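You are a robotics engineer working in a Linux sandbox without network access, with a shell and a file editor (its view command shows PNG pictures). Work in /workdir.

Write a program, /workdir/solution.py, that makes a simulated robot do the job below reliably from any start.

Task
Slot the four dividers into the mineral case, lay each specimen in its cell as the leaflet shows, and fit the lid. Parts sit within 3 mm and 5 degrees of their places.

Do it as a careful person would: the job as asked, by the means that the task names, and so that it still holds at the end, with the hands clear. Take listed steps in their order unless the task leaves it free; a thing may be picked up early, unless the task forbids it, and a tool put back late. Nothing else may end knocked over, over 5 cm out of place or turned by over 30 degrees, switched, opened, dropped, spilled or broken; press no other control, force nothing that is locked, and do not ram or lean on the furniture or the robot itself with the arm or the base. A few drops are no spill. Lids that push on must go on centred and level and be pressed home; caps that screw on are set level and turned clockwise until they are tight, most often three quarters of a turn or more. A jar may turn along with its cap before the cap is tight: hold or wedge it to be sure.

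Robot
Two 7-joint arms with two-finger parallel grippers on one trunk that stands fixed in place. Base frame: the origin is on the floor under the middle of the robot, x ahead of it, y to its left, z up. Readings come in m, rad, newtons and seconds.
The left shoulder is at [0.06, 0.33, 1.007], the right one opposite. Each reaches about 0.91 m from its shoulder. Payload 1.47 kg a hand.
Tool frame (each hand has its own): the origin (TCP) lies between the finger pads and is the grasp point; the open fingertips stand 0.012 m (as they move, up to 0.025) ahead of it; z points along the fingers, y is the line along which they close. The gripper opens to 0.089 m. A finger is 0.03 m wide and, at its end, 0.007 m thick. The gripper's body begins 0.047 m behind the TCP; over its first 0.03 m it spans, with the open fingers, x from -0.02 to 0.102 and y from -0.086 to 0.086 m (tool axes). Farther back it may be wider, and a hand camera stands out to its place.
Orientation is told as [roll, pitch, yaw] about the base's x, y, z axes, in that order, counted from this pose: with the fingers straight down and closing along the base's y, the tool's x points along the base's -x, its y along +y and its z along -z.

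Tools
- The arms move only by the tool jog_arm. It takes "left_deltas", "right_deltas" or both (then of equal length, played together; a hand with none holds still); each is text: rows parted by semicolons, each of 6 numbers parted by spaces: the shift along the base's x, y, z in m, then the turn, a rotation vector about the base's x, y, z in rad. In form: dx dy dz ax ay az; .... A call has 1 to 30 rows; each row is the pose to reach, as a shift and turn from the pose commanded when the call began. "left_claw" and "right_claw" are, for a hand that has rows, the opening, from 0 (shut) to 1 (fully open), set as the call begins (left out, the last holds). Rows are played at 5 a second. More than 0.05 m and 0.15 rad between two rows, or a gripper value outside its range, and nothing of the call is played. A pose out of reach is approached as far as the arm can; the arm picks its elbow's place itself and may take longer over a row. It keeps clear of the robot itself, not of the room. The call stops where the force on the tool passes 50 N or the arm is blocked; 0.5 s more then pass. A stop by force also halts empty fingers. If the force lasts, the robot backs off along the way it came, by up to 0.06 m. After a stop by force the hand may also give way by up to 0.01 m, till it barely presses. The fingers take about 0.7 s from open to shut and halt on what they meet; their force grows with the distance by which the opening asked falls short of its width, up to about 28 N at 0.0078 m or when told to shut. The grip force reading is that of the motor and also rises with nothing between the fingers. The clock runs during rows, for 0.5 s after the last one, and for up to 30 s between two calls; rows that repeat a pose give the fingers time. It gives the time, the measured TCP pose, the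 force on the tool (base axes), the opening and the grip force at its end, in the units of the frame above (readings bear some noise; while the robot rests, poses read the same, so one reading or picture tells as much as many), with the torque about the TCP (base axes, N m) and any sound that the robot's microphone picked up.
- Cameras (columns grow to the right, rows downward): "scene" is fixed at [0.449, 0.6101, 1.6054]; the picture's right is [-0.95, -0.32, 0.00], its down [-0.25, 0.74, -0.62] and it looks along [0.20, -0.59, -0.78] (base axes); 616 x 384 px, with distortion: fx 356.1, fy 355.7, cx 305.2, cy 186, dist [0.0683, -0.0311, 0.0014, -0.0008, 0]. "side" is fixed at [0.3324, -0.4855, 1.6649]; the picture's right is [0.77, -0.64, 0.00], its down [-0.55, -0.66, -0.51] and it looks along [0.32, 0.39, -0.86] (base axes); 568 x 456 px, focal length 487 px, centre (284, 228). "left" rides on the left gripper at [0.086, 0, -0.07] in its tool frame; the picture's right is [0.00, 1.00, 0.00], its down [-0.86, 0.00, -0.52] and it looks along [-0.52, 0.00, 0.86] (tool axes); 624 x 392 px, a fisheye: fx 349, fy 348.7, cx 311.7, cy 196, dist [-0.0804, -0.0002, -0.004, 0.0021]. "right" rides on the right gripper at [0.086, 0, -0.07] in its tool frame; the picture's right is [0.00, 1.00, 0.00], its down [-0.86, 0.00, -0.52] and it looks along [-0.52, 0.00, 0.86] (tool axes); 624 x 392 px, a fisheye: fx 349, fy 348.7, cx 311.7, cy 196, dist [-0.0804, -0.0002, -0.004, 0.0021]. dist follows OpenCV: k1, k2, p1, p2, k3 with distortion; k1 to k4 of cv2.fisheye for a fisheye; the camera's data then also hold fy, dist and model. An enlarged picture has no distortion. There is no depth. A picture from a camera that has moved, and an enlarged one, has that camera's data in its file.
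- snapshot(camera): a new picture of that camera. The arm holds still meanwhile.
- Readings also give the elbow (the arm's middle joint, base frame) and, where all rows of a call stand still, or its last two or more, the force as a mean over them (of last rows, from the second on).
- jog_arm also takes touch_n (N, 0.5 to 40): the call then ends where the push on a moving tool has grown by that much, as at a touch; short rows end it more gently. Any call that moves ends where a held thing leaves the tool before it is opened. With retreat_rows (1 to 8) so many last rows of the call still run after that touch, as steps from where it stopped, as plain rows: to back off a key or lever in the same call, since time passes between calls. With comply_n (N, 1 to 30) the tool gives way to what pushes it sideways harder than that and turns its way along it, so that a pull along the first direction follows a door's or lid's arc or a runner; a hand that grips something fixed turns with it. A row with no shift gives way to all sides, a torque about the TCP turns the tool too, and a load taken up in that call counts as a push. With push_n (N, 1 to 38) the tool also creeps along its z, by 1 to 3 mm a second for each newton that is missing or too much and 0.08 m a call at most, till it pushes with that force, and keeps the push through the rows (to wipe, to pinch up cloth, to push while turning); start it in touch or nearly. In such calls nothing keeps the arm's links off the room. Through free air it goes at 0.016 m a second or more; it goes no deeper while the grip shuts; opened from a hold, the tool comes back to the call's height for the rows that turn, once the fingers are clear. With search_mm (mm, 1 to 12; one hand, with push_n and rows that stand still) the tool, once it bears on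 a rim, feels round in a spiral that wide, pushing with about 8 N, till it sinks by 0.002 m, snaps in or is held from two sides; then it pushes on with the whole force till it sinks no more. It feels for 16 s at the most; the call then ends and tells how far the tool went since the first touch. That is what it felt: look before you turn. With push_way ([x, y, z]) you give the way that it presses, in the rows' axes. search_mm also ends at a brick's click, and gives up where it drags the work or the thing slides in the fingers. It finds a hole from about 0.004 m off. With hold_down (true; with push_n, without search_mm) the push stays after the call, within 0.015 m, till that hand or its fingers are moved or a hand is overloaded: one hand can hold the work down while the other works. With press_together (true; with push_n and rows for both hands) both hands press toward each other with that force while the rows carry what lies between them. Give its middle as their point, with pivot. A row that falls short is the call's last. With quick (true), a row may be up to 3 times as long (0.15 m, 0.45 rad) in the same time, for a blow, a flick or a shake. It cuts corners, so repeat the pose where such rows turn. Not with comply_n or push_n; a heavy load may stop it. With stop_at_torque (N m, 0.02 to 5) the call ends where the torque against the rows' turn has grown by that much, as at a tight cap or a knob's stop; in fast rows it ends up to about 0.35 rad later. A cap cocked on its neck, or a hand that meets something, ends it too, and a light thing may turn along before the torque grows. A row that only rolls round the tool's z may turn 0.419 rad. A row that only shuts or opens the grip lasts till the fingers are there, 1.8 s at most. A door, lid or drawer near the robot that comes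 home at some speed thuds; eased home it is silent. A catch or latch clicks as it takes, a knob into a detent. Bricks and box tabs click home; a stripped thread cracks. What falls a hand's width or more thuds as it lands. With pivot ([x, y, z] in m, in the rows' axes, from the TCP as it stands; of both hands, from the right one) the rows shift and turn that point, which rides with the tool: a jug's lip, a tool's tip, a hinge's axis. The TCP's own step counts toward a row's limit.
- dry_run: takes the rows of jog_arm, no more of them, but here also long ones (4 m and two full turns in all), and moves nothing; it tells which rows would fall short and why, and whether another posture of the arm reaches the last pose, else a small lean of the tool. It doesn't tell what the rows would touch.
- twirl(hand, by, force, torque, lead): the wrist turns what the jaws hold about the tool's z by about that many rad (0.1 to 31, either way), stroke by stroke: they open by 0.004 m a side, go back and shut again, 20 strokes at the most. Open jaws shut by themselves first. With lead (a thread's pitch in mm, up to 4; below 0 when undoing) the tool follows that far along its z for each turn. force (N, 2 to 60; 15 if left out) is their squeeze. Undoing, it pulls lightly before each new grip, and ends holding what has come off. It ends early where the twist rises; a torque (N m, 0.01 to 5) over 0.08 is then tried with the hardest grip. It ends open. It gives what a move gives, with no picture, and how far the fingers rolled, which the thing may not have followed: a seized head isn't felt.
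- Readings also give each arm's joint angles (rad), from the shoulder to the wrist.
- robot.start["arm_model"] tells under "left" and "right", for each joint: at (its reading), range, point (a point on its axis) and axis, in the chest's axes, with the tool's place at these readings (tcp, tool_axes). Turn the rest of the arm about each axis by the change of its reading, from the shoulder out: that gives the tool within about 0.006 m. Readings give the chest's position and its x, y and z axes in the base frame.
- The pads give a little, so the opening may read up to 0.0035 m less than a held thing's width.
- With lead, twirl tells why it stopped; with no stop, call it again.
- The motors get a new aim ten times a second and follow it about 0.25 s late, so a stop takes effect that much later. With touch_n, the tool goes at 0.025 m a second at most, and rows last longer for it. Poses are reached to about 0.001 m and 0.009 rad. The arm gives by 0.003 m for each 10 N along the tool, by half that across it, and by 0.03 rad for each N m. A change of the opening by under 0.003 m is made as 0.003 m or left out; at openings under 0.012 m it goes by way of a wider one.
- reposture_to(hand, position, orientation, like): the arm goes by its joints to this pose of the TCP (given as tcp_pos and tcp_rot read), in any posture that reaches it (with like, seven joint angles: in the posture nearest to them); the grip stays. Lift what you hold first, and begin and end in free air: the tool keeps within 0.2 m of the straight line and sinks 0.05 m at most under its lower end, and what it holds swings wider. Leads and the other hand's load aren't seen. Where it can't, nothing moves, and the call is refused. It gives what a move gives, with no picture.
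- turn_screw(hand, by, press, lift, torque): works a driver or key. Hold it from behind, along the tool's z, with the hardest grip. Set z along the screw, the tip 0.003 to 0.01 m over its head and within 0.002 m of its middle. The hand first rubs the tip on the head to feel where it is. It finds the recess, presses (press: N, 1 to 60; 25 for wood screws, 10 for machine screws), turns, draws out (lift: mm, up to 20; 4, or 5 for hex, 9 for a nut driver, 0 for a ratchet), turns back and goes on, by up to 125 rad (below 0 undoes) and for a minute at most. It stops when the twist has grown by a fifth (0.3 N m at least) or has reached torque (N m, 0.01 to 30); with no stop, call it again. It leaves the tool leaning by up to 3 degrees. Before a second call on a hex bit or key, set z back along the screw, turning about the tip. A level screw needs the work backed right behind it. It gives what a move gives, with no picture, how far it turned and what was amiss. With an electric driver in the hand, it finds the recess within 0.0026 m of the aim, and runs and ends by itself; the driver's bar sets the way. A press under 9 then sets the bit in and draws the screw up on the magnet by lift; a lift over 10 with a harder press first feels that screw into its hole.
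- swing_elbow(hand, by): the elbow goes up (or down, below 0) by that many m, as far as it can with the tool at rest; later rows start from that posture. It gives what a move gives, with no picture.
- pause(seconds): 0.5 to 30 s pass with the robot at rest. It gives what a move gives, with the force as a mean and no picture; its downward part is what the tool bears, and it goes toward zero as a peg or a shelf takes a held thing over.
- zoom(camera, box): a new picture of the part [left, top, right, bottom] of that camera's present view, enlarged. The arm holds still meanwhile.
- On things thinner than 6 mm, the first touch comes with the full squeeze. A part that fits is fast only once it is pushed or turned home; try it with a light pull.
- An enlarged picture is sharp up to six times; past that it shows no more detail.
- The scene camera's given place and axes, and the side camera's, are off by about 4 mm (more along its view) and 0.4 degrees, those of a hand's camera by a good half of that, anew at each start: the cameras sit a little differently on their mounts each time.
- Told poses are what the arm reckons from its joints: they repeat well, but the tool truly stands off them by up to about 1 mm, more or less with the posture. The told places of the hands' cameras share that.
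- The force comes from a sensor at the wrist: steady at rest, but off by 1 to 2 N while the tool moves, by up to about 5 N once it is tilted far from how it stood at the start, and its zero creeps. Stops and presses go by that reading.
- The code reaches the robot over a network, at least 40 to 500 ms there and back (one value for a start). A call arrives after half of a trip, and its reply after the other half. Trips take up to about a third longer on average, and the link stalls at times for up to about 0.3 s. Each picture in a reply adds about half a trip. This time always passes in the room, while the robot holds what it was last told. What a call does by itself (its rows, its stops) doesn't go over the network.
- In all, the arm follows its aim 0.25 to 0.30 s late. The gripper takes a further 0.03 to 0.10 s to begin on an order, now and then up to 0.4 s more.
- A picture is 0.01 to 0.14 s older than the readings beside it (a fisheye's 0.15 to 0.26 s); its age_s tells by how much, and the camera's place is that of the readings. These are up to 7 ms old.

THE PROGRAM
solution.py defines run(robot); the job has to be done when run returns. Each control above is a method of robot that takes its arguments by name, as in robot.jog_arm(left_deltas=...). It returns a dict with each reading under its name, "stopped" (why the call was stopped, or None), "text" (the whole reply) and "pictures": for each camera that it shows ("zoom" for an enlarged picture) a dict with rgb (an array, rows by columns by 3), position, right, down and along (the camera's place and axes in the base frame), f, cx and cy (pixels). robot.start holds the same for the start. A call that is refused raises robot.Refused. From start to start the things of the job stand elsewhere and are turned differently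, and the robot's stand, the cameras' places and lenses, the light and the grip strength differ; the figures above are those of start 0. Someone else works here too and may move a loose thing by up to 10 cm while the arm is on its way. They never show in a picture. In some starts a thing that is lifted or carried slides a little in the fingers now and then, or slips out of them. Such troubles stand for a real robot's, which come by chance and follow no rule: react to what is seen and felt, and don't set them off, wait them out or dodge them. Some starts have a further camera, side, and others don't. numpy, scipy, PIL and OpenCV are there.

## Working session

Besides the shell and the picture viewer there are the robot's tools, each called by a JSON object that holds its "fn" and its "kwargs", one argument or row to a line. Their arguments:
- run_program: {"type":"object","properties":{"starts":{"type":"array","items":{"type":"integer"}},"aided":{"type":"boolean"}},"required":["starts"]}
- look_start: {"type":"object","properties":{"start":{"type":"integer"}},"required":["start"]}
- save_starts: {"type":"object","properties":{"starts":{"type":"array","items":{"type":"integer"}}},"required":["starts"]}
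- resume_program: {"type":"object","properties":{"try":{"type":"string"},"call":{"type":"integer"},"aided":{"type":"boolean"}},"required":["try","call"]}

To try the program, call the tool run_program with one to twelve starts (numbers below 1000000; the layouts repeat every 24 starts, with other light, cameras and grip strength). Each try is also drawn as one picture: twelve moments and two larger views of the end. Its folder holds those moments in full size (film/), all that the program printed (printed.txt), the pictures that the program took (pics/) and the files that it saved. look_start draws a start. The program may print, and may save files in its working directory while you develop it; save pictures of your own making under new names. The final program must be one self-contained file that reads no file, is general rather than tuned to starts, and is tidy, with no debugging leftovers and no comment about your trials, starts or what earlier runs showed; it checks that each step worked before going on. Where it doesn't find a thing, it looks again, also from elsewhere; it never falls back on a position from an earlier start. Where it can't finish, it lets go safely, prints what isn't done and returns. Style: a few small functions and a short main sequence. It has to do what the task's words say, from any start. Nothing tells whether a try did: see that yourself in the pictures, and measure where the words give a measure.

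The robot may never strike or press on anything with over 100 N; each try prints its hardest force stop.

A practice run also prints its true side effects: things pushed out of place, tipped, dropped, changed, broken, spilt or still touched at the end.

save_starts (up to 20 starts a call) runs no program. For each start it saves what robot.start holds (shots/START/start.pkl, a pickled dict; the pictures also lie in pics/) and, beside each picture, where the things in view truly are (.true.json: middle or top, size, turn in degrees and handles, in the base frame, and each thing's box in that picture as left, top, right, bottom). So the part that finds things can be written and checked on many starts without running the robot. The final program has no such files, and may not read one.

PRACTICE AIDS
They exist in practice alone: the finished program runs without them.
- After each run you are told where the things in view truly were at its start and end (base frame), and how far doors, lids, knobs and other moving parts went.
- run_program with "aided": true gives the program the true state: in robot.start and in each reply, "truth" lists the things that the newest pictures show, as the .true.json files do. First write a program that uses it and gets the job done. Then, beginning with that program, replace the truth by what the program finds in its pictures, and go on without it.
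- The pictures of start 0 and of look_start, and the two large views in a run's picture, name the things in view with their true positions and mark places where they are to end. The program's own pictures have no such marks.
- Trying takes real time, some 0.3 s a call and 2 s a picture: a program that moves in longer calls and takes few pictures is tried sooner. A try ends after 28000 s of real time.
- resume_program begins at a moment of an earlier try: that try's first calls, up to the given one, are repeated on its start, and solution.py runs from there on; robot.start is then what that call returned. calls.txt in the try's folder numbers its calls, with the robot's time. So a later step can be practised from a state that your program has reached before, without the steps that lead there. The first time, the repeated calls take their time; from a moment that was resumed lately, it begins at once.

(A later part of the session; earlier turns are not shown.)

```bash
cd /workdir; cat src/head.py src/consts.py; cat src/job.py
```

```text
"""Fit the dividers, the specimens and the lid into the mineral case.

Every part goes the same way: it is found and measured with the hand cameras, gripped, measured again
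in the hand, lowered by touch and looked at in its place. Lengths are in m, poses are 4x4 matrices.
"""
from collections import namedtuple
from contextlib import suppress
from copy import copy
from functools import partial
from itertools import product

import cv2
import numpy as np
from numpy.linalg import inv, norm
from scipy.ndimage import distance_transform_edt, uniform_filter1d
from scipy.optimize import least_squares
from scipy.spatial import ConvexHull
from scipy.spatial.transform import Rotation

UP = np.array([0, 0, 1.0])
DOWN = np.diag([1.0, -1, -1, 1])
OPEN = 0.089                  # the gripper's full opening
BOARD = 0.748                 # height of the craft board's top; the table is 8 mm lower
FLOOR, RIM = 0.0085, 0.039    # the case's floor and rim above the board
HOPELESS = 100                # the cost of a move that can't be made
RANDOM = np.random.default_rng(0)

# Tints: the steps in log colour into wood, into a divider's upper face and into its side.
WARM, BRIGHT, YELLOW = np.array([(2, 0, -2), (1.3, 1.3, 1.3), (1, 4, -5)])

COLOURS = {
    "board": (87, 97, 115), "table": (157, 150, 149), "lining": (235, 224, 200), "frame": (150, 105, 85),
    "quartz": (240, 236, 232), "malachite": (85, 160, 108), "jasper": (205, 85, 68), "amethyst": (170, 115, 195),
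    "sulphur": (238, 222, 90), "sodalite": (105, 120, 190), "calcite": (245, 190, 115), "obsidian": (60, 55, 52),
    "rhodonite": (242, 155, 176)}
PALE = ("lining", "quartz", "calcite", "sulphur")  # what the dividers and the case's lining can look like


# ---------------------------------------------------------------- the job

Move = namedtuple("Move", "cost arm goal take hold width opening")
NO_MOVE = Move(np.inf, *[None] * 6)


def bodies(things, but):
    """The solids of all these things but one."""
    return [body for thing in things if thing is not but for body in thing.bodies()]


def cheapest(moves):
    return min(moves, key=lambda move: move.cost)


def crowding(T, widths, spare, *groups):
    """The cost of tool poses at which the hand nears each group of solids, holding a part or open by so much more."""
    points = np.concatenate([hand(backed(T, tip(widths) - tip(widths + spare)), widths), hand(T, widths + spare)], 1)
    gaps = np.array([clearance(points, solids) for solids in groups])
    return (0.3 * (np.maximum(0.003 - gaps, 0) / 0.001) ** 2 + HOPELESS * (gaps < -0.0013)).sum(0)


class Job:
    """The robot's two arms and what they know of the things on the table."""

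    def __init__(self, robot):
        self.arms = [Arm(robot, "left"), Arm(robot, "right")]
        self.board, self.case, self.lid = Board(), Case(), Lid()
        self.dividers = [Divider("far long divider", 0.207, (0.03, 0), np.pi / 2),
                         Divider("near long divider", 0.207, (-0.03, 0), np.pi / 2),
                         Divider("left short divider", 0.183, (0, 0.034), 0),
                         Divider("right short divider", 0.183, (0, -0.034), 0)]
        self.specimens = [Specimen(name, self.case) for name in SPECIMENS]
        self.things = [self.case, self.lid, *self.dividers, *self.specimens]
        self.holders, self.done, self.sweeps, self.misses = [], set(), 0, 0
        self.anchor, self.case_known = np.eye(4), False  # the case's last sure pose, and whether that still holds
        self.fumbles = []                                # where the fingers have failed since they last held a part

    def other(self, arm):
        return self.arms[arm is self.arms[0]]

    def use(self, arm):
        """Get the other arm out of this one's way, unless it holds something."""
        if not self.other(arm).load:
            self.other(arm).park()
        return arm

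    def busy(self, but=None):
        """The solids of an arm that holds something."""
        return [body for arm in self.arms if arm.load and arm is not but for body in arm.bodies()]

    def solids(self, but=None):
        """All that a hand has to keep clear of."""
        return bodies([self.board, *self.things], but) + self.holders

    def upon(self, part, views, alone=False):
        """The views without what hides a part, or without all other things; nothing lies over the lid."""
        screens = [body for thing in self.things if part not in (thing, self.lid) for body in thing.screens()]
        return [view.past(screens, None if alone else np.vstack(part.bodies())) for view in views]

    def inside(self, T):
        """Whether a pose lies in or on the case."""
        return T is not None and (abs(inv(self.anchor) @ T)[:3, 3] < (0.1, 0.11, 0.07)).all()

    # finding things

    def sweep(self):
        """Look down on the whole table, from other places each time."""
        views, shift = [], (0, 0.06, -0.06)[self.sweeps % 3]
        self.sweeps += 1
        for arm in sorted(self.arms, key=lambda arm: arm.parked):
            for y in (0.46, 0.26, 0.07)[::1 if arm.parked else -1]:
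                point = np.array([0.645 + shift, (y + shift / 2) * arm.sign, BOARD])
                T = tool_pose(point, -8 * shift * arm.sign, (0.42 + 2 * max(shift, 0), 0))
                self.use(arm).travel(arm.facing(T, point, 0.36), width=OPEN)
                views.append(arm.look(point, 1.0))
        return views

    def spot(self, part, chart, near=None, wrong=()):
        """Give a part the pose at which the chart shows it best, rather near its last one and under nothing else."""
        twins, others = bodies(self.dividers if part in self.dividers else [], part), bodies(self.things, part)
        chance = chart.under([self.board.area()]) * (1 - 0.6 * chart.under(others))
        if near is not None:
            chance /= 1 + (norm(chart.cells - near[:3, 3], axis=2) / 0.3) ** 2
        part.pose = chart.find(part, chance * (1 - chart.under([*twins, *wrong])))

    def survey(self):
        """Find roughly where everything lies; tells whether the board was seen."""
        views = self.sweep()
        chart = Chart(views)
        self.board.pose = chart.find(self.board, 1)
        if self.board.pose is None:
            return False
        self.board.pose = levelled(self.board.measure(self.upon(self.board, views))[0])
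        for thing in self.things:
            self.spot(thing, chart)
        self.holders = [block for divider in self.dividers if divider.pose is not None for block in divider.holders()]
        return True

    def nearest(self, part):
        """The arm that is to look at a part; for the case, either will do."""
        wake = 0.15 * self.inside(part.pose)
        return min(self.arms, key=lambda arm: norm(part.pose[:3, 3] - arm.shoulder) + wake * arm.parked)

    def views(self, part, arm, count=3):
        """Look at a part from all round."""
        point, views = part.pose[:3, 3], []
        sides = part.lengthwise() + np.pi * (0.5 + (2 * np.arange(count) + self.misses) / count)
        poses = [arm.vantage(point, part.distance, side, part.zenith, self.solids()) for side in sides]
        poses.sort(key=lambda T: wrap(attitude(T)[0] - arm.bearing(point)), reverse=arm.sign * arm.joints[6] > 0)
        for T in poses:
            self.use(arm).travel(T, width=OPEN)
            views.append(arm.look(point, part.span))
        return views

    def measure(self, part):
        """Measure a part near where it was last seen, and the case if it lies in it; tells whether it is there."""
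        if part.pose is None:
            return False
        arm = self.nearest(part)
        views = self.views(part, arm)
        if part is not self.case and self.inside(part.pose):
            self.follow_case(arm)
        last, (part.pose, _) = part.pose, part.measure(self.upon(part, views, part in self.dividers))
        part.pose, support = part.measure(self.upon(part, views), [part.pose])
        if support < part.proof:
            part.pose, self.misses = last, self.misses + 1
        elif part is self.case:
            self.settle(part.pose)
        return support >= part.proof

    def settle(self, T):
        """Note a new pose of the case; what lies in it goes along."""
        T = levelled(T)
        for thing in self.things:
            if self.inside(thing.pose):
                thing.pose = T @ inv(self.anchor) @ thing.pose
        self.case.pose, self.anchor, self.case_known = T, T, True

    def follow_case(self, arm):
        """Bring the case's pose up to date from where an arm stands; gives the views."""
        views = [arm.look(), arm.look(self.case.pose[:3, 3], 0.34)]
        T, support = self.case.refine(self.upon(self.case, views), (0.003, 0.003, 0.0003, 0.001, 0.001, 0.01))
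        self.case_known = support > 0.4
        if self.case_known:
            self.settle(T)
        return views

    def locate(self, part):
        """Measure a part, and search the table for it if it is not where it was."""
        for _ in range(4):
            if self.measure(part):
                return True
            if part is not self.case and not self.case_known and self.locate(self.case):
                continue
            last, chart, wrong = part.pose, Chart(self.sweep()), []
            for near in (last, None):
                self.spot(part, chart, near, wrong)
                if self.measure(part):
                    return True
                wrong += part.bodies()
            part.pose = last
        return False

    def review(self, part):
        """Locate a part, and the case too if its pose is in doubt; tells whether both are known."""
        return self.locate(part) and (self.case_known or self.locate(self.case))

    def calibrate(self, arm):
        """Find how the camera truly sits on the hand, from views of the case that have to agree."""
        if self.case.pose is None:
            return False
        views = self.upon(self.case, self.views(self.case, arm, 5))
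        fits = [(view.camera, *self.case.measure([view])) for view in views]
        fits = [(camera, T) for camera, T, support in fits if support > 0.7]
        if len(fits) < 4:
            return False
        corners, start = box((0.15, 0.15, 0)), levelled(fits[0][1])

        def misses(x):
            level = put(start @ pose([*x[6:8], 0], x[8] * UP), corners)
            seen = [put(camera @ pose(x[:3], x[3:6]) @ inv(camera) @ T, corners) - level for camera, T in fits]
            return np.r_[np.ravel(seen), 0.2 * x[:6]]
        x = least_squares(misses, np.zeros(9)).x
        if misses(x).std() < 0.001:
            arm.mount = arm.mount @ pose(x[:3], x[3:6])
            self.settle(start @ pose([*x[6:8], 0], x[8] * UP))
        return misses(x).std() < 0.001

    def prepare(self):
        """Get to know the table and both cameras; tells whether that worked."""
        return any(self.survey() for _ in range(3)) and all(
            self.calibrate(arm) or self.locate(self.case) and self.calibrate(arm)
            for arm in sorted(self.arms, key=lambda arm: arm.parked))

    # choosing how to move a part

    def fumbled(self, points):
        """How often the fingers have failed near these points."""
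        return sum(norm((points - point)[..., :2], axis=-1) < 0.04 for point in self.fumbles)

    def judge(self, part, start, goal, arm, kind, shares):
        """The moves from one pose of a part to another that these shares stand for, with their costs."""
        grips, ground, solids = kind(start, shares), self.board.bodies(), bodies(self.things, part) + self.holders
        first, last, spare = start @ grips.take, goal @ grips.hold, 0.003 + 0.013 * shares[:, -1]
        room = np.min([arm.room(nudge(backed(T, back), rise * UP))
                       for T in (first, last) for back, rise in ((0, 0), (0, 0.06), (0.05, 0.04))], axis=0)
        costs = grips.cost + 60 * np.maximum(0.015 - room, 0) + 0.005 / spare + 0.2 * arm.parked
        costs += 0.1 * norm(turn_of(goal @ inv(start))) + (room < 0.002) * 1e3 * (1 - room)
        costs += sum(2 * (1 + T[:, 2, 2]) + 5 * T[:, 2, 1] ** 2 for T in (first, last))
        costs += 5 * self.fumbled(first[:, :3, 3])
        able = costs < 1e3
        costs[able] += crowding(first[able], grips.width[able], spare[able], ground, solids + self.busy())
        costs[able] += crowding(last[able], grips.width[able], part.release, ground + solids)
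        return Move(costs, arm, goal, grips.take, grips.hold, grips.width, grips.width + spare)

    def plan(self, part, start, goals, arms=None, kind=None):
        """The best way for one of the free arms to bring a part from a pose to one of the goals."""
        moves, kind = [], kind or part.grips
        for arm, goal in product(arms or [arm for arm in self.arms if not arm.load], goals):
            best = search(lambda shares: self.judge(part, start, goal, arm, kind, shares).cost, 6)
            cost, _, _, *grip = self.judge(part, start, goal, arm, kind, best)
            moves.append(Move(cost[0], arm, goal, *(value[0] for value in grip)))
        return cheapest(moves)

    def offer(self, part, start):
        """The best way to hold up a fallen divider by its edges, so that the other hand can take it by its faces."""
        point, turns = (self.board.pose[0, 3] - 0.05, 0, 0.87), pose(turn=(0 * UP, np.pi * UP))
        return cheapest(self.plan(part, start, pose(point, (arm.sign * np.pi / 4, 0, 0)) @ turns, [arm])
                        for arm in self.arms)

    def onward(self, part, start):
        """The best move from a pose toward a part's place."""
        if isinstance(part, Divider) and abs(start[2, 2]) < 0.55:
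            return self.offer(part, start)
        return self.plan(part, start, self.case.pose @ part.places)

    def rests(self, part, turn, near):
        """A few free places on the board for a part that is turned so, near a point."""
        spots, depth = put(self.board.pose, box((0.26, 0.7, 0), step=0.02)), put(turn, part.solids[0])[:, 2].min()
        spots = spots[np.argsort(norm(spots - near, axis=1))]
        free = clearance(spots[:, None] + part.footprint(turn, part.elbowroom), self.solids(part)) > 0.008
        return [nudge(turn, spot - depth * UP) for spot in spots[free][RANDOM.integers(4):36:12]]

    def route(self, part):
        """The next move for a part: toward its place, or else to a rest."""
        direct = self.onward(part, part.pose)
        return direct if direct.cost < part.easy or self.busy() else self.detour(part, direct)

    def detour(self, part, direct=NO_MOVE):
        """A move to a rest from where a part's place is easier to reach, or else the direct one, or one to any rest."""
        choice, turned, up = direct, pose(turn=turn_of(part.pose)), part.pose[2, :3]
        aloft = nudge(turned, (0.55, part.pose[1, 3], 0.85))
        if direct.cost > HOPELESS and self.plan(part, part.pose, [aloft]).cost > HOPELESS:
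            return direct
        for stance, share in product(part.stances(up), (1, 0.5, 0)):
            turn = nudge(turned, turn=Rotation.align_vectors(UP, put(turned, stance))[0].as_rotvec())
            askew = min(wrap(yaw_of(self.case.pose @ part.places) - yaw_of(turn)), key=abs)
            turn = nudge(turn, turn=share * askew * UP)
            for rest in self.rests(part, turn, (0.5, 0, 0)):
                move = self.plan(part, part.pose, [rest])
                if move.cost < min(direct.cost - 1, 20):
                    if up[2] + 0.1 < stance[2] < 1 or self.onward(part, rest).cost < min(direct.cost - 1.5, 20):
                        return move
                    if direct.cost < 2 * part.easy:
                        return direct
                    if choice.cost > HOPELESS:
                        choice = move
        return choice

    def aim(self, arm, goal):
        """The tool pose that sets the held part on a goal, or a little beside it where that frees the fingers."""
        part, solids = arm.load, self.solids(arm.load)

        def poses(shares):
            offsets = (2 * shares - 1) * part.leeway
            return goal @ pose(offsets[:, :3], offsets[:, 3:]) @ inv(arm.grip)

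        def cost(shares):
            T = poses(shares)
            return (12 * norm(shares - 0.5, axis=1) ** 2 + crowding(T, arm.width, part.release, solids)
                    + HOPELESS * (arm.room(T) < -0.003))
        best = search(cost, 6, 200)
        return poses(best)[0] if cost(best)[0] < HOPELESS else None

    # moving a part

    def take(self, part, move):
        """Grip a part, on the table or in the other hand; tells whether it is held."""
        arm, giver = self.use(move.arm), self.other(move.arm)
        if not arm.travel(backed(part.pose @ move.take, 0.1 if giver.load else 0.05), width=move.opening):
            return False
        if not giver.load:
            views = self.upon(part, [arm.look(part.pose[:3, 3], part.span)])
            T, support = part.refine(views, (0.002, 0.002, 0.0005, 0.005, 0.005, 0.02))
            if support < part.glimpse:
                return False
            part.pose = T
        goal = part.pose @ move.take
        arm.move(backed(goal, 0.04))
        if arm.feel(goal, 3.0, 0.003) < 0.003 or arm.feel(goal, 3.0) < 0.003:
            arm.open_to(0)
            if -0.002 < arm.width - move.width < 0.0015:
                slip = inv(arm.pose) @ goal
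                arm.load, arm.grip = part, pose(slip[:3, 3] * (1, 0, 1), turn_of(slip) * (0, 1, 0)) @ inv(move.hold)
        self.fumbles = [] if arm.load else self.fumbles + [goal[:3, 3]]
        if not arm.load:
            arm.let_go(move.opening - arm.width)
        if giver.load:
            giver.open_to(0)
        if giver.load and arm.load:
            giver.let_go(0.016, 0.1)
        return arm.load is not None

    def spotter(self, arm):
        """A view of a held divider from the other hand, set right by the case; its own hand sees only its edge."""
        eye, point = self.other(arm), arm.load.pose[:3, 3] - 0.02 * UP
        azimuth = -eye.sign * (0.4 + abs(arm.load.pose[0, 0]))
        eye.travel(eye.vantage(point, 0.4, azimuth, 0.85, self.solids() + self.busy()), width=OPEN)
        view = eye.look(point, 0.3).past(arm.bodies()[:-1], point[None])
        T, support = self.case.refine(self.upon(self.case, [view]), (0.003, 0.003, 0.003, 0.002, 0.002, 0.004))
        if support > 0.5:
            view.camera = self.case.pose @ inv(T) @ view.camera
        return view

    def sight(self, arm):
        """Measure the case under a hand and how its part lies in the fingers; tells whether both were seen."""
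        part, views = arm.load, self.follow_case(arm)
        if not self.case_known:
            return False
        if part is not self.lid:
            views = [self.spotter(arm) if isinstance(part, Divider) else arm.look(part.pose[:3, 3], 0.07)]
        tilts = sorted(0.03 * np.arange(-4, 5), key=abs)
        slides = np.array([pose(drop * UP, (0, tilt, 0)) for drop in (0, 0.003, 0.006) for tilt in tilts])
        T, support = part.best(self.upon(part, views), arm.pose @ slides @ arm.grip, part.slide, part.marks)
        if support > part.glimpse:
            part.pose, arm.grip = T, inv(arm.pose) @ T
        return support > part.glimpse

    def lower(self, arm, end, seating):
        """Lower the held part by touch and let it go. Where it catches, it is tried round where it has sunk deepest."""
        part, deepest, tries = arm.load, np.inf, 0
        for _ in range(part.taps if seating else 1):
            aside = nudge(end, part.pose[:3, :3] @ part.probe(tries, deepest) * (1, 1, 0))
            if not (arm.load and arm.move(arm.over(aside, RIM + 0.004))):
                return
            left, tries = arm.feel(nudge(aside, -0.003 * UP), 2.0) - 0.003, tries + 1
            if left < deepest - 0.002:
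                end, deepest, tries = aside, left, 1
            if arm.load and seating and left < part.lead:
                left = arm.feel(nudge(aside, -0.008 * UP), part.press, 0.001) - 0.008
            if left < (max(0.0025, part.lead / 3) if seating else 0.01) or not arm.load:
                arm.let_go(part.release, snug=seating and part in self.specimens)

    def lay(self, arm, goal):
        """Carry the held part to a goal and set it down there; tells whether it is out of the hand."""
        seating, place = self.inside(goal), inv(self.case.pose) @ goal
        for _ in range(3 if seating else 2):
            end = self.aim(arm, self.case.pose @ place) if arm.load else None
            if end is None:
                break
            self.use(arm).move(arm.over(arm.aim), arm.over(end))
            if arm.load and seating:
                end = self.aim(arm, self.case.pose @ place) if self.sight(arm) else None
            if end is None or not arm.load:
                break
            self.lower(arm, end, seating)
        return not arm.load

    def put_down(self, arm, home=None):
        """Free a hand of its part: back where it lay, or on a free place, or else right where it is."""
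        goals = [] if home is None or self.inside(home) or home[2, 3] > 0.85 else [home]
        goals += self.rests(arm.load, pose(turn=turn_of(arm.load.pose)), arm.pose[:3, 3] - (0.1, 0, 0))
        if not any(self.lay(arm, goal) for goal in goals):
            arm.feel(nudge(arm.aim, (BOARD - arm.aim[2, 3]) * UP), 2.0)
            arm.let_go(0.01)

    def carry(self, part, move):
        """Make a move; a part that is to change hands stays held. If it can't be taken, its neighbours are measured."""
        arm, home = move.arm, part.pose
        if self.take(part, move):
            if move.goal[2, 3] > 0.85:
                arm.travel(move.goal @ inv(arm.grip))
            elif not self.lay(arm, move.goal):
                self.put_down(arm, home)
        elif not self.busy():
            for other in self.specimens:
                if other is not part and other.pose is not None and apart(other.pose, home)[0] < 0.075:
                    self.measure(other)

    def tow(self, part, attempt):
        """The spot and the way of the push that gains a part most room and reach, at once and with one more push."""
        low = min(part.bodies()[0][:, 2].max() - 0.001, BOARD + 0.003)
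        walls = [solid for solid in self.solids(part) if solid[:, 2].max() > low] + [self.board.brink()]
        spots, ways = part.shove(np.tile(part.pose, (100, 1, 1)), walls)
        stops = np.r_[ways[-1], part.shove(np.tile(ways[-1], (15, 1, 1)), walls)[1][-1]]
        holds = put(stops, np.mean(part.handles(), 1)) * (1, 1, 0) + low * UP
        reach = 0.775 - np.min([norm(holds - arm.shoulder, axis=2) for arm in self.arms], axis=0)
        ease = np.minimum(reach, clearance(holds[:, :, None], walls, 0.04) - 0.02).max(1)
        outward = np.maximum(stops[:, 0, 3] - max(part.pose[0, 3], self.board.pose[0, 3] + 0.12), 0)
        ease = (ease - 5 * outward - 0.1 * norm(stops[:, :2, 3] - (0.65, 0), axis=1)).reshape(16, -1)
        order = np.argsort(RANDOM.normal(0, 0.001 * attempt, len(spots)) - 0.5 * ease[0] - ease.max(0))
        best = next((index for index in order[:40:4] if self.onward(part, stops[index]).cost < 20), order[0])
        return spots[best], ways[:, best]

    def slide(self, part, way, spot, pressing):
        """Take a part along a way with the shut fingertips, at a spot on it or beside it; tells whether they fit."""
        path = put(way @ inv(part.pose), [spot])[:, 0] - spot
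        kind = partial(touches, spot, [] if pressing else [part.bodies()[0] + 0.004 * UP])
        move = self.plan(part, part.pose, [nudge(part.pose, path[-1])], kind=kind)
        arm, start = move.arm, part.pose @ move.take
        if move.cost > HOPELESS or not self.use(arm).travel(nudge(start, 0.02 * UP), width=0):
            return False
        how = dict(push_n=5, push_way=[0, 0, -1], touch_n=10) if pressing else dict(touch_n=3)
        down = any(arm.feel(nudge(start, -0.025 * pressing * UP), 2.5) < 0.002 + 0.028 * pressing for _ in range(3))
        if not (down and arm.jog(nudge(arm.aim, path), **how)):
            self.fumbles.append(spot)
        arm.move(nudge(arm.aim, 0.05 * UP), pace=0.2)
        part.pose = blend(part.pose, way[-1], 0.6 * down)
        return True

    def rake(self, part, attempt):
        """Shift a part that can't be gripped where it lies: by its rim if there is room, or else by pressing on it."""
        if part in self.specimens and self.inside(part.pose):
            shifts = [(self.case.pose @ other.places[0] - part.pose)[:3, 3] * (1, 1, 0) for other in self.specimens]
            way = nudge(part.pose, np.outer(np.linspace(0, 1, 30), min(shifts, key=norm)))
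        else:
            spot, way = self.tow(part, attempt)
            if not self.fumbled(spot) and self.slide(part, way, spot, False):
                return
        tops = [np.r_[corners.mean(0)[:2], corners[:, 2].max()] for corners in put(part.pose, part.handles())]
        for top in sorted(tops, key=lambda top: put(way[-1] @ inv(part.pose), top)[0] + 0.05 * self.fumbled(top)):
            if self.slide(part, way, top, True):
                return

    def in_place(self, part, share):
        """Whether a part is where it belongs, within this share of the tolerance; it can't lie too low."""
        for goal in self.case.pose @ part.places:
            off = inv(goal) @ part.pose
            off[2, 3] = max(off[2, 3], 0)
            shift, corner = off[:3, 3] * part.play, (put(off, part.solids[0]) - part.solids[0]) * part.play
            if max(norm(shift) / 0.003, norm(turn_of(off)) / np.radians(5), norm(corner, axis=1).max() / 0.004) < share:
                return True
        return False

    def seat(self, part):
        """Note that a part is in its place. A divider's slots leave it no play, and a specimen covers its label."""
        self.done.add(part)
        if part in self.dividers:
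            part.pose = min(self.case.pose @ part.places, key=lambda T: apart(T, part.pose)[1])
        if part in self.specimens:
            self.case.show(part.name, put(inv(self.case.pose), part.bodies()[0]))

    def install(self, part):
        """Bring a part to its place and see that it is there."""
        for attempt in range(12):
            if not (self.busy() or self.review(part)):
                return False
            if self.in_place(part, 0.85 if attempt < 6 else 1.0):
                self.seat(part)
                return True
            move = self.route(part)
            if move.cost < (HOPELESS if attempt % 2 else 25):
                self.carry(part, move)
            elif self.busy():
                self.put_down(self.other(move.arm))
            else:
                self.rake(part, attempt)
        self.free_hands()
        return False

    def inspect(self):
        """Look again at all that has been put into the case."""
        for part in [part for part in self.dividers + self.specimens if self.inside(part.pose)]:
            self.done.discard(part)
            if any(self.review(part) and self.in_place(part, 1.0) for _ in range(2)):
                self.seat(part)

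    def unstack(self):
        """Take loose dividers out of the case from the top down; the short ones go too if a long one has to."""
        long, short = self.dividers[:2], self.dividers[2:]
        if not self.done.issuperset(long):
            self.done.difference_update(short)
        for _ in range(10):
            loose = [part for part in self.dividers if part not in self.done and self.inside(part.pose)]
            loose = [part for part in loose if self.locate(part) and self.inside(part.pose)]
            for part in sorted(loose, key=lambda part: -part.pose[2, 3] - 0.008 * (part in short)):
                move = self.detour(part)
                if move.cost < HOPELESS:
                    self.carry(part, move)
                    break
            else:
                return

    def fill(self):
        """Put in the dividers and then the specimens, until a look over them all finds nothing amiss."""
        for _ in range(4):
            if all(self.install(part) for part in self.dividers if part not in self.done):
                for part in [part for part in self.specimens if part not in self.done]:
                    self.install(part)
            self.inspect()
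            if self.done.issuperset(self.dividers + self.specimens):
                return True
            self.unstack()
        return False

    def free_hands(self):
        for arm in self.arms:
            if arm.load:
                self.put_down(arm)

    def finish(self):
        """Free both hands and take them away from the table."""
        self.free_hands()
        for arm in self.arms:
            arm.park()


def run(robot):
    job = Job(robot)
    try:
        if job.prepare() and job.fill():
            job.install(job.lid)
    except Exception as trouble:
        print("Stopped early:", repr(trouble))
    with suppress(robot.Refused):
        job.finish()
    missing = [part.name for part in [*job.dividers, *job.specimens, job.lid] if part not in job.done]
    print("Not in place: " + ", ".join(missing) if missing else "The case is fitted, filled and closed.")
```

```bash
cd /workdir; cat src/kit.py
```

```text
# ---------------------------------------------------------------- the parts

Grips = namedtuple("Grips", "take hold width cost")  # tool poses on a part: as it is taken and once it is held


def pinch(heading, pitch, tips, width):
    """Tool poses, turned and pitched about the closing line, with the middle of the fingertips at these points."""
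    return pose(tips, np.outer(heading, UP)) @ pose(turn=np.outer(-pitch, (0, 1, 0))) @ DOWN @ pose(-tip(width) * UP)


def touches(spot, solids, start, shares):
    """Tool poses on a part at which the shut fingertips have their lowest edge at a spot and clear these solids."""
    heading, x, y, *aside = between(shares, (-3.3, 3.3), *[(-0.6, 0.6)] * 2, *[(-0.006, 0.006)] * 2)
    T = tool_pose(spot + np.c_[(*aside, 0 * x)], heading, np.c_[x, y])
    T = T @ pose(np.tanh(10 * T[:, 2, :3]) * (0.015, 0.007, tip(0)))
    holds, blocked = inv(start) @ T, clearance(put(T, np.vstack(fingers(0, skin))), solids) < 0.002
    costs = 20 * (x ** 2 + y ** 2) + 200 * norm(aside, axis=0) + 150 * (put(T, [tip(0) * UP])[:, 0, 0] - spot[0])
    return Grips(holds, holds, 0 * x, costs + 1e3 * blocked)


class Part:
    """A rigid thing: its convex solids, what shows of it, its places in the case and where it was last seen."""
    yaws = np.radians(np.arange(-90, 90, 3))
    distance, zenith, span = 0.26, 0.45, 0.34  # how it is looked at
    slack = (0.01, 0.01, 0.01, 0.05, 0.05, 0.05)
    reaches = (0.012, 0.006, 0.003, 0.0015, 0.001)
    proof, glimpse = 0.55, 0.44               # how much of its outline has to be seen: from all round, from one side
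    leeway = np.zeros(6)                      # how far beside its place it may be set
    play = np.ones(3)                         # the axes along which it can lie beside its place
    easy = 20                                 # the cost of a move up to which no better one is sought
    taps = 10                                 # how often it is lowered onto its place before it is looked at again
    pose = None

    def bodies(self):
        return [] if self.pose is None else [put(self.pose, corners) for corners in self.solids]

    def screens(self):
        """The solids that hide what is behind them."""
        return self.bodies()

    def lengthwise(self):
        """The direction on the table in which its x axis points."""
        return np.arctan2(self.pose[1, 0], self.pose[0, 0])

    def footprint(self, T, margin):
        """Points all over the area that it takes up when turned so, a little above what it would lie on."""
        low, high = self.solids[0].min(0), self.solids[0].max(0)
        return box(high - low + margin, (high + low) / 2, 0.015) @ T[:3, :3].T * (1, 1, 0) + 0.009 * UP

    def guesses(self, views):
        """The poses from which its fit to the views starts."""
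        return [self.pose]

    def stances(self, up):
        """The directions in it that may point up when it is next set down, given the one that does now."""
        return [UP, up]

    def probe(self, tries, left):
        """How far aside to lower it after so many tries that ended so high: along a spiral."""
        return put(pose(turn=2.4 * tries * UP), (0.0006 * np.sqrt(tries), 0, 0))

    def handles(self):
        """The pieces on which it can be pressed to draw it along."""
        return self.solids[-1:]

    def shove(self, starts, walls):
        """Random pushes against its rim from these poses: their spots, and its poses as it slides, turns or jams."""
        level = pose(self.bodies()[0].mean(0), self.lengthwise() * UP)
        half = put(inv(level), self.bodies()[0]).max(0) * (1, 1, 0)
        out = RANDOM.choice([(1, 0, 0), (0, 1, 0), (-1, 0, 0), (0, -1, 0)], len(starts))
        rims = np.where(out, out, RANDOM.uniform(-0.9, 0.9, out.shape)) * half
        length, own = RANDOM.uniform(0.002, 0.006, (len(out), 1)), inv(self.pose) @ level
        steps = [own @ pose(rims - out * length, np.cross(out, rims) * length * spin / (half @ half)) @ pose(-rims)
                 @ inv(own) for spin in (2.5, 1.6, 1)]

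        def gaps(T):
            return np.transpose([clearance(put(T, self.ridges) * (1, 1, 0) + 0.5 * UP, [wall], 0) for wall in walls])
        ways, least = [starts], gaps(self.pose) - 0.001
        for _ in range(15):
            ways.append(ways[-1].copy())
            for moved in ways[-2] @ steps:
                free = (gaps(moved) > least).all(1)
                ways[-1][free] = moved[free]
        slope = np.clip(self.pose[2, 0], -0.2, 0.2) * UP
        return put(level, rims + 0.004 * out + rims[:, :1] * slope), np.array(ways)

    def best(self, views, guesses, slack, marks):
        """The pose that explains the views best, and how well; the first guess is the likeliest."""
        fits = [fit(views, T, marks, slack, reaches) for T in guesses for reaches in (self.reaches, self.reaches[2:])]
        return fits[np.argmax([support + 0.05 * (index == 0) for index, (_, support) in enumerate(fits)])]

    def measure(self, views, guesses=None):
        return self.best(views, guesses or self.guesses(views), self.slack, self.marks)

    def refine(self, views, slack):
        """The pose within this slack of the last one that explains the views, and how well."""
        return fit(views, self.pose, self.marks, slack, self.reaches[1:])


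class Board(Part):
    """The craft board, with the table, the leaflet behind it and the bench on its right."""
    name, colours, height = "board", ["board"], 0.0
    stencils = [ring((0.32, 0.78), 0.012, 1) + ring((0.344, 0.804), 0.012, -1)]
    yaws = np.radians(np.arange(-30, 31, 2))
    slack = (0.02, 0.02, 0.001, 0.001, 0.001, 0.05)
    marks = [(box((0.32, 0.78, 0.008), (0, 0, -0.004)), -3 * WARM)]
    solids = [marks[0][0], box((2, 2, 0.01), (0, 0, -0.013)), box((0.8, 0.4, 0.18), (0.28, -0.78, 0.08)),
              np.r_[box((0.2, 1.1, 0), (0.29, 0, 0)), box((0.05, 0.5, 0), (0.37, 0, 0.28))]]

    def area(self):
        """Where things are looked for."""
        return put(self.pose, box((0.39, 1.1, 0.01), (-0.01, 0, 0)))

    def brink(self):
        """Where nothing is slid, as it might fall off the table."""
        return put(self.pose, box((0.2, 2, 0.2), (-0.26, 0, 0)))

    def screens(self):
        return []


class Case(Part):
    """The mineral case; the coloured labels on its floor tell its front from its back."""
    name, colours, height = "case", PALE, 0.0
    labels = {name: box((0.0141, 0.0238, 0.0001), (x + 0.0003, y, 0.009))
              for name, (x, y) in zip(SPECIMENS, product((0.06, 0, -0.06), (0.068, 0, -0.068)))}
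    stencils = [ring((0.176, 0.2), 0.03, 1) + ring((0.206, 0.23), 0.015, -1)]
    slack = (0.01, 0.01, 0.008, 0.02, 0.02, 0.05)
    solids = frame((0.198, 0.222, RIM), 0.011, (0, 0, RIM / 2)) + [box((0.198, 0.222, FLOOR), (0, 0, FLOOR / 2))]

    def __init__(self):
        self.signs = {"walls": (box((0.198, 0.222, RIM), (0, 0, RIM / 2)), WARM)}
        self.marks = self.signs.values()
        for name, corners in self.labels.items():
            self.show(name, corners)

    def show(self, name, corners):
        """Use what stands out from the lining by its hue as a mark: first its label, later its specimen."""
        hue = np.log(np.add(COLOURS[name], 12) / np.add(COLOURS["lining"], 12)) @ (np.eye(3) - 1 / 3)
        if norm(hue) > 0.2:
            self.signs[name] = (corners, 5 * hue / (hue @ hue))

    def screens(self):
        return self.bodies()[:-1]

    def guesses(self, views):
        return [self.pose @ pose(turn=turn * UP) for turn in (0, np.pi)]


class Divider(Part):
    """A strip that stands on edge: the long ones are notched from above, the short ones from below."""
    colours, height = PALE, 0.012
    slack = (0.01, 0.01, 0.01, 0.3, 0.1, 0.05)
    slide = (0.01, 0.0002, 0.01, 0.002, 0.1, 0.001)  # how it may shift in the fingers
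    zenith, release, elbowroom, play = 0.65, 0.012, 0.01, (0, 1, 1)
    lead, press, taps = 0.022, 6.0, 12       # the depth of its guides and the force to seat it

    def __init__(self, name, length, middle, yaw):
        self.name, self.length = name, length
        self.places = pose((*middle, FLOOR + self.height), (yaw * UP, (yaw + np.pi) * UP))
        self.solids, self.ridges = [box((length, 0.004, 0.024))], box((length, 0.004, 0.012), step=(0.012, 1, 1))
        self.marks = [(self.solids[0], None)]
        self.notches = [(side * 0.034, 0, 0.007) if length > 0.2 else (side * 0.03, 0, -0.007) for side in (-1, 1)]
        thirds = [[((length / 3, width), (along, across), weight) for width, across, weight in
                   ((0.006, 0, 0.8), (0.024, 0, 0.3), (0.004, -0.02, -0.55), (0.004, 0.02, -0.55))]
                  for along in (-length / 3, 0, length / 3)]
        ends = [[((length, 0.006), (0, 0), 0.2), ((0.01, 0.006), (side * (length / 2 - 0.006), 0), 0.8),
                 ((0.01, 0.006), (side * (length / 2 + 0.008), 0), -0.8)] for side in (-1, 1)]
        self.stencils = thirds + ends

    def shading(self, T, eye):
        """The long faces that show to an eye: the upper one is brighter than all round it, a side is yellower."""
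        size, sight = np.ptp(self.solids[0], axis=0), put(inv(T), eye)[1:] / norm(eye - T[:3, 3])
        for normal, width in zip(np.eye(3)[1:] * np.sign(sight)[:, None], abs(sight) * (0.024, 0.004)):
            tint, least = (BRIGHT, 0.001) if T[2, :3] @ normal > 0.7 else (YELLOW, 0.004)
            if width > least:
                yield box(size * (normal == 0), normal * size / 2), tint

    def guesses(self, views):
        """The last pose, and poses near it, standing or fallen, that are pale and lie along lines in the views."""
        rails = box((self.length, 0.004, 0.024), step=(0.018, 1, 1))
        core = box((self.length, 0, 0.016), step=(0.03, 1, 1))
        gaps = [np.where(view.free, 1 - np.exp(-view.line_gaps(self.pose[:3, 3]) / 0.003), 0.5) for view in views]
        pale = [sum(map(likeness(view.rgb[::3, ::3]).get, PALE)) for view in views]
        level = pose([*self.pose[:2, 3], BOARD], self.lengthwise() * UP)

        def poses(shares, scope):
            *at, yaw, pitch, roll = between(shares, *np.outer((1, 1, 0, 7, 3, 0), (-scope, scope))
                                            + [(0, 0), (0, 0), (-0.006, 0.055), (0, 0), (0, 0), (-2, 2)])
            return level @ pose(np.transpose(at), Rotation.from_euler("ZYX", np.c_[yaw, pitch, roll]).as_rotvec())

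        def cost(T):
            return sum(np.average(sample(gap, view.pixels(put(T, rails)), 0.5), 1,
                                  (put(inv(T), view.camera[None, :3, 3]) * rails > 0)[..., 1:].any(2))
                       - sample(like, view.pixels(put(T, core)) / 3, 0.5).mean(1) / 2
                       for view, gap, like in zip(views, gaps, pale))
        return [self.pose] + [poses(search(lambda shares: cost(poses(shares, scope)), 6), scope)[0]
                              for scope in np.linspace(0.015, 0.085, 8)]

    def notching(self, view, T):
        """How much its colour is broken where it has its notches in this pose."""
        facing = (0, 0.002 * np.sign(put(inv(T), view.camera[:3, 3])[1]), 0)
        strips = [box((0.02, 0, 0), notch, 0.001) + facing for notch in self.notches]
        colour, seen = view.colours(view.pixels(put(T, strips)))
        level = np.log(colour + 12)
        return (norm(level - np.median(level, 1, keepdims=True), axis=2) * seen).max(1).min()

    def measure(self, views, guesses=None):
        return self.best(views, guesses or self.guesses(views), self.slack, self.shading)

    def best(self, views, *how):
        """The best pose, turned over if the notches show on the other edge."""
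        T, support = super().best(views, *how)
        both = T @ pose(turn=[(0, 0, 0), (np.pi, 0, 0)])
        return max(both, key=lambda T: np.mean([self.notching(view, T) for view in views]) + 0.1 * T[2, 2]), support

    def stances(self, up):
        """One that has fallen stays so, and one that stands on its head is toppled."""
        flat = np.sign(up) * (0, 1, 0)
        return [UP if up[2] > 0.55 else flat if up[2] > -0.55 else 0.5 * flat - 0.8 * UP]

    def probe(self, tries, left):
        """To and fro: lengthwise while it lands on the rim, and sideways once it lands on its guides."""
        return (-1) ** tries * np.ceil(tries / 2) * np.array((0.0012, 0, 0) if left > 0.0265 else (0, 0.0008, 0))

    def handles(self):
        return [box((0.03, 0.004, 0.024), (side * 0.07, 0, 0)) for side in (-1, 1)]

    def grips(self, start, shares):
        if abs(start[2, 2]) < 0.55:
            return self.edge_grips(pose(turn=(-np.sign(start[2, 1]) * np.pi / 2, 0, 0)), shares)
        return self.face_grips(pose(turn=(np.pi * (start[2, 2] < 0), 0, 0)), shares)

    def face_grips(self, upright, shares):
        """Pinches on its faces. A leaning hand tips the divider, which its holder allows by 0.12 rad."""
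        side, pitch, lean, along, height = between(
            shares, (0, 1), (-0.25, 0.6), (-0.4, 0.4), (-0.012, 0.012), (-0.009, 0.004))
        height += 0.015 * abs(np.sin(pitch))
        holds = pinch(np.pi * side.round(), pitch, np.c_[along, 0 * along, height], 0.004)
        middle = height / 2 + 0.006
        pivot = np.outer(middle - (middle + 0.012) * 0.12 / np.maximum(abs(lean), 0.12), UP)
        takes = pose(pivot, np.outer(lean, (1, 0, 0))) @ pose(-pivot) @ holds
        costs = 12 * abs(lean) + 30 * abs(along) + 100 * abs(height + 0.006 - 0.02 * abs(lean)) + abs(pitch - 0.25)
        return Grips(upright @ takes, upright @ holds, 0.004 + 0 * pitch, costs + 1e3 * (height > 0.006))

    def edge_grips(self, flat, shares):
        """Pinches across its edges as it lies flat, far enough from its middle to leave that free."""
        side, pitch, lean, along, depth = between(
            shares, (0, 1), (-0.4, 0.4), (-0.09, 0.09), (-0.025, 0.025), (0.002, 0.007))
        height = 0.015 * abs(np.sin(pitch)) + 0.012 * abs(lean) - depth
        tips = np.c_[along + 0.052 * np.sign(along), 0 * along, height]
        holds = flat @ pinch(np.pi * side.round(), pitch, tips, 0.024)
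        takes = flat @ pose(turn=np.outer(lean, (1, 0, 0))) @ inv(flat) @ holds
        costs = 40 * abs(lean) + 30 * abs(along) + 20 * abs(pitch) + 4e5 * (0.007 - depth) ** 2
        return Grips(takes, holds, 0.024 + 0 * pitch, costs)

    def holders(self):
        """The blocks on the board between which it stands at first."""
        return [put(self.pose, box((0.024, 0.022, 0.008), (side * (self.length / 2 - 0.028), 0, -0.008)))
                for side in (-1, 1)]


class Lid(Part):
    """The glazed lid with its knob; it fits either way round."""
    name, colours, height = "lid", ["frame"], 0.013
    places = pose((0, 0, RIM + 0.007), (0 * UP, np.pi * UP))
    stencils = [ring((0.198, 0.222), 0.02, 1) + ring((0.158, 0.182), 0.01, -0.5) + ring((0.218, 0.242), 0.01, -0.5)]
    slack = (0.01, 0.01, 0.01, 0.1, 0.1, 0.05)
    slide = (0.003, 0.003, 0.003, 0.05, 0.05, 0.05)
    release, elbowroom = 0.012, 0.0
    lead, press, glimpse = 0.003, 15.0, 0.38
    solids = [box((0.198, 0.222, 0.013), (0, 0, -0.0065)), box((0.02, 0.02, 0.02), (0, 0, 0.01))]
    ridges = box((0.198, 0.222, 0), (0, 0, -0.013), 0.02)
    marks = [(box((0.198, 0.222, 0.008), (0, 0, -0.004)), WARM), (box((0.1594, 0.1834, 0)), -WARM)]

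    def screens(self):
        bars = frame((0.198, 0.222, 0.013), 0.02, (0, 0, -0.0065))
        return [] if self.pose is None else [put(self.pose, corners) for corners in bars + self.solids[1:]]

    def guesses(self, views):
        return [nudge(self.pose, rise * UP, turn * UP) for rise in (0, 0.035) for turn in (0, np.pi / 2)]

    def grips(self, start, shares):
        """Pinches on its knob."""
        heading, pitch = between(shares, (-np.pi, np.pi), (-0.2, 0.6))
        ahead = 0.007 * np.tan(pitch)
        tips = np.c_[ahead * np.cos(heading), ahead * np.sin(heading), 0.002 + 0.015 * abs(np.sin(pitch))]
        holds = pinch(heading, pitch, tips, 0.02)
        return Grips(holds, holds, 0.0215 + 0 * pitch, abs(pitch))


class Specimen(Part):
    """A faceted stone, known by its colour and its shape."""
    height, yaws = 0.0105, [0.0]
    distance, span = 0.19, 0.1
    stencils = [[((0.028, 0.028), (0, 0), 1), side] for side in ring((0.06, 0.06), 0.008, -4)]
    slack = (0.004, 0.004, 0.004, 0.15, 0.15, 0.2)
    reaches, proof = (0.003, 0.002, 0.001, 0.0007, 0.0005), 0.5
    slide = (0.003, 0.003, 0.003, 0.15, 0.15, 0.15)
    release, elbowroom = 0.0025, 0.04
    lead, easy, leeway = -1, 4, (0.0015, 0.0015, 0, 0.05, 0.05, 0.03)
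    turns = np.r_[Rotation.from_rotvec(np.outer(np.arange(0, 6.28, 0.05), UP)).as_matrix(),
                  Rotation.random(30000, random_state=1).as_matrix()]

    def __init__(self, name, case):
        self.name, self.colours, self.case = name, [name], case
        self.places = pose([case.labels[name].mean(0) * (1, 1, 0) + (0.0027, 0, FLOOR + self.height)])
        self.solids = [np.array([corner.split(",") for corner in SPECIMENS[name].split()], float) / 1e4]
        self.marks = [(self.solids[0], None)]
        ends = np.unique(np.sort(ConvexHull(self.solids[0]).simplices[:, [0, 1, 1, 2, 2, 0]].reshape(-1, 2)), axis=0)
        self.ridges = np.r_[self.solids[0], np.vstack(np.array([(1, 3), (2, 2), (3, 1)]) / 4 @ self.solids[0][ends])]

    def screens(self):
        return []

    def stances(self, up):
        """Upright, or so near it that it falls upright, or on a firm face on the way there, or else as it lies."""
        ups = -faces(self.solids[0])[:, :3]
        rocked = -(put(pose(turn=box((0.18, 0.18, 0.18), step=0.1)), ups) @ self.solids[0].T).min(2)
        firm = [face for face in ups[rocked.argmin(0) == len(rocked) // 2] if up[2] + 0.1 < face[2] < 0.9]
        near = [(0.9 * UP + 0.43 * up * (1, 1, 0) / norm(up[:2]))] if up[2] < 0.6 else []
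        return [stance for stance in [UP, *near, *sorted(firm, key=lambda face: -face[2]), up] if stance @ up > 0.05]

    def middle(self, views):
        """The point near its last place about which all views show most of its colour."""
        shifts, scores = box((0.08, 0.08, 0.03), step=0.002)[None], []
        for view in views:
            blur = 0.0018 * view.scale(self.pose[:3, 3])
            like = cv2.GaussianBlur(likeness(view.rgb[::4, ::4])[self.name], (0, 0), blur)
            scores.append(sample(like, view.pixels(self.pose[:3, 3] + shifts) / 4))
        return self.pose[:3, 3] + shifts[0, np.argmax(np.mean(np.sqrt(scores), 0) - 2 * norm(shifts, axis=2))]

    def silhouette(self, view, middle):
        """The planes that touch the specimen's outline about its middle, where that is not hidden or on its label."""
        grid = np.dstack(np.meshgrid(np.arange(-90, 91), np.arange(-90, 91))) * 0.0003
        pixels = view.pixels(middle) + grid * view.scale(middle)
        colour, seen = view.colours(pixels)
        radius, level = norm(grid, axis=2), np.log(colour + 12)
        labels = np.uint8(np.select([radius < 0.005, ~seen, radius < 0.014, radius < 0.025], [1, 0, 3, 2]))
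        grey = level.mean(2, keepdims=True)
        cv2.grabCut(np.uint8(np.clip(128 + 45 * (grey - 4.5) + 170 * (level - grey), 0, 255)), labels, None,
                    np.zeros((1, 65)), np.zeros((1, 65)), 3, cv2.GC_INIT_WITH_MASK)
        inside = cv2.morphologyEx(labels & 1, cv2.MORPH_OPEN, cv2.getStructuringElement(cv2.MORPH_ELLIPSE, (7, 7)))
        blobs = cv2.connectedComponents(inside)[1]
        blob, normals = blobs == blobs[90, 90], pose(turn=np.outer(np.arange(0, 6.28, 0.2), UP))[:, :2, 0]
        outmost = (pixels[blob] @ normals.T).argmax(0)
        _, plain = view.past([put(self.case.pose, self.case.labels[self.name])]).colours(pixels)
        shown = cv2.erode(np.uint8(plain), np.ones((7, 7)))[blob][outmost] > 0
        return view.tangents(pixels[blob][outmost], normals)[shown]

    def guesses(self, views):
        """The last pose, then upright turns and all others, by how well they fill its silhouettes."""
        yield self.pose
        middle = self.middle(views)
        planes = np.vstack([self.silhouette(view, middle) for view in views])
        if len(planes) < 10:
            return
        across, offset = planes[:, :3], planes[:, 3] - planes[:, :3] @ middle
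        batches = np.array_split(self.turns, 20)
        gaps = offset - np.vstack([(across @ turns @ self.solids[0].T).max(2) for turns in batches])
        shifts, squares = np.zeros((len(gaps), 3)), (across[:, :, None] * across[:, None]).reshape(-1, 9)
        for spread in (0.003, 0.0015, 0.001, 0.0004):
            misses = gaps - shifts @ across.T
            strictness = np.where(misses < 0, 0.1, 1)  # a silhouette may lack a glossy rim
            matches = 1 / (1 + strictness * (misses / spread) ** 2)
            weights = strictness * matches
            stiffness = (weights @ squares).reshape(-1, 3, 3) + 0.02 * np.eye(3)
            shifts = np.linalg.solve(stiffness, (weights * gaps @ across)[..., None])[..., 0]
        scores = matches.mean(1) + (self.turns[:, 2, 2] > 0.9999)
        for _ in range(250):
            best = scores.argmax()
            scores[(self.turns * self.turns[best]).sum((1, 2)) > 1 + 2 * np.cos(0.3)] = -1
            yield pose(middle + shifts[best], Rotation.from_matrix(self.turns[best]).as_rotvec())

    def measure(self, views, guesses=None):
        fits = (fit(views, T, self.marks, self.slack, self.reaches) for T in guesses or self.guesses(views))
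        return next((found for found in fits if found[1] > self.proof), (self.pose, 0))

    def grips(self, start, shares):
        """Grips from all sides, best where the pads meet it well behind their tips, at places opposite each other."""
        heading, pitch, roll, aside, depth = between(
            shares, (-3.3, 3.3), (-0.6, 1.05), (-0.45, 0.45), (-0.009, 0.009), (0, 0.014))
        rolls = pose(turn=np.outer(roll, (1, 0, 0)))
        turns = pose(turn=turn_of(inv(start))) @ pinch(heading, pitch, (0, 0, 0), 0) @ rolls
        points = self.ridges @ turns[:, :3, :3]
        across, padded = points[..., 1], points[..., 2] < depth[:, None] - 0.004
        weights = [(padded * np.exp(side * across / 0.0003))[..., None] for side in (-1, 1)]
        near, far = [(weight * points).sum(1) / weight.sum(1) for weight in weights]
        width, turns[:, :3, 3] = np.ptp(across, axis=1), 0
        holds = turns @ pose(np.c_[(near + far)[:, 0] / 2 + aside, across.max(1) - width / 2, depth - tip(width)])
        lowest = put(holds, np.concatenate(fingers(width), 1))[..., 2].min(1) + self.height
        missed = width - np.ptp(padded * across, axis=1)
        costs = (norm((far - near)[:, ::2], axis=1) / 0.008) ** 2 + (missed / 0.0007) ** 2 + 40 * abs(aside)
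        return Grips(holds, holds, width, costs + 800 * np.maximum(0.002 - lowest, 0) * (start[2, 2] > 0.7))
```

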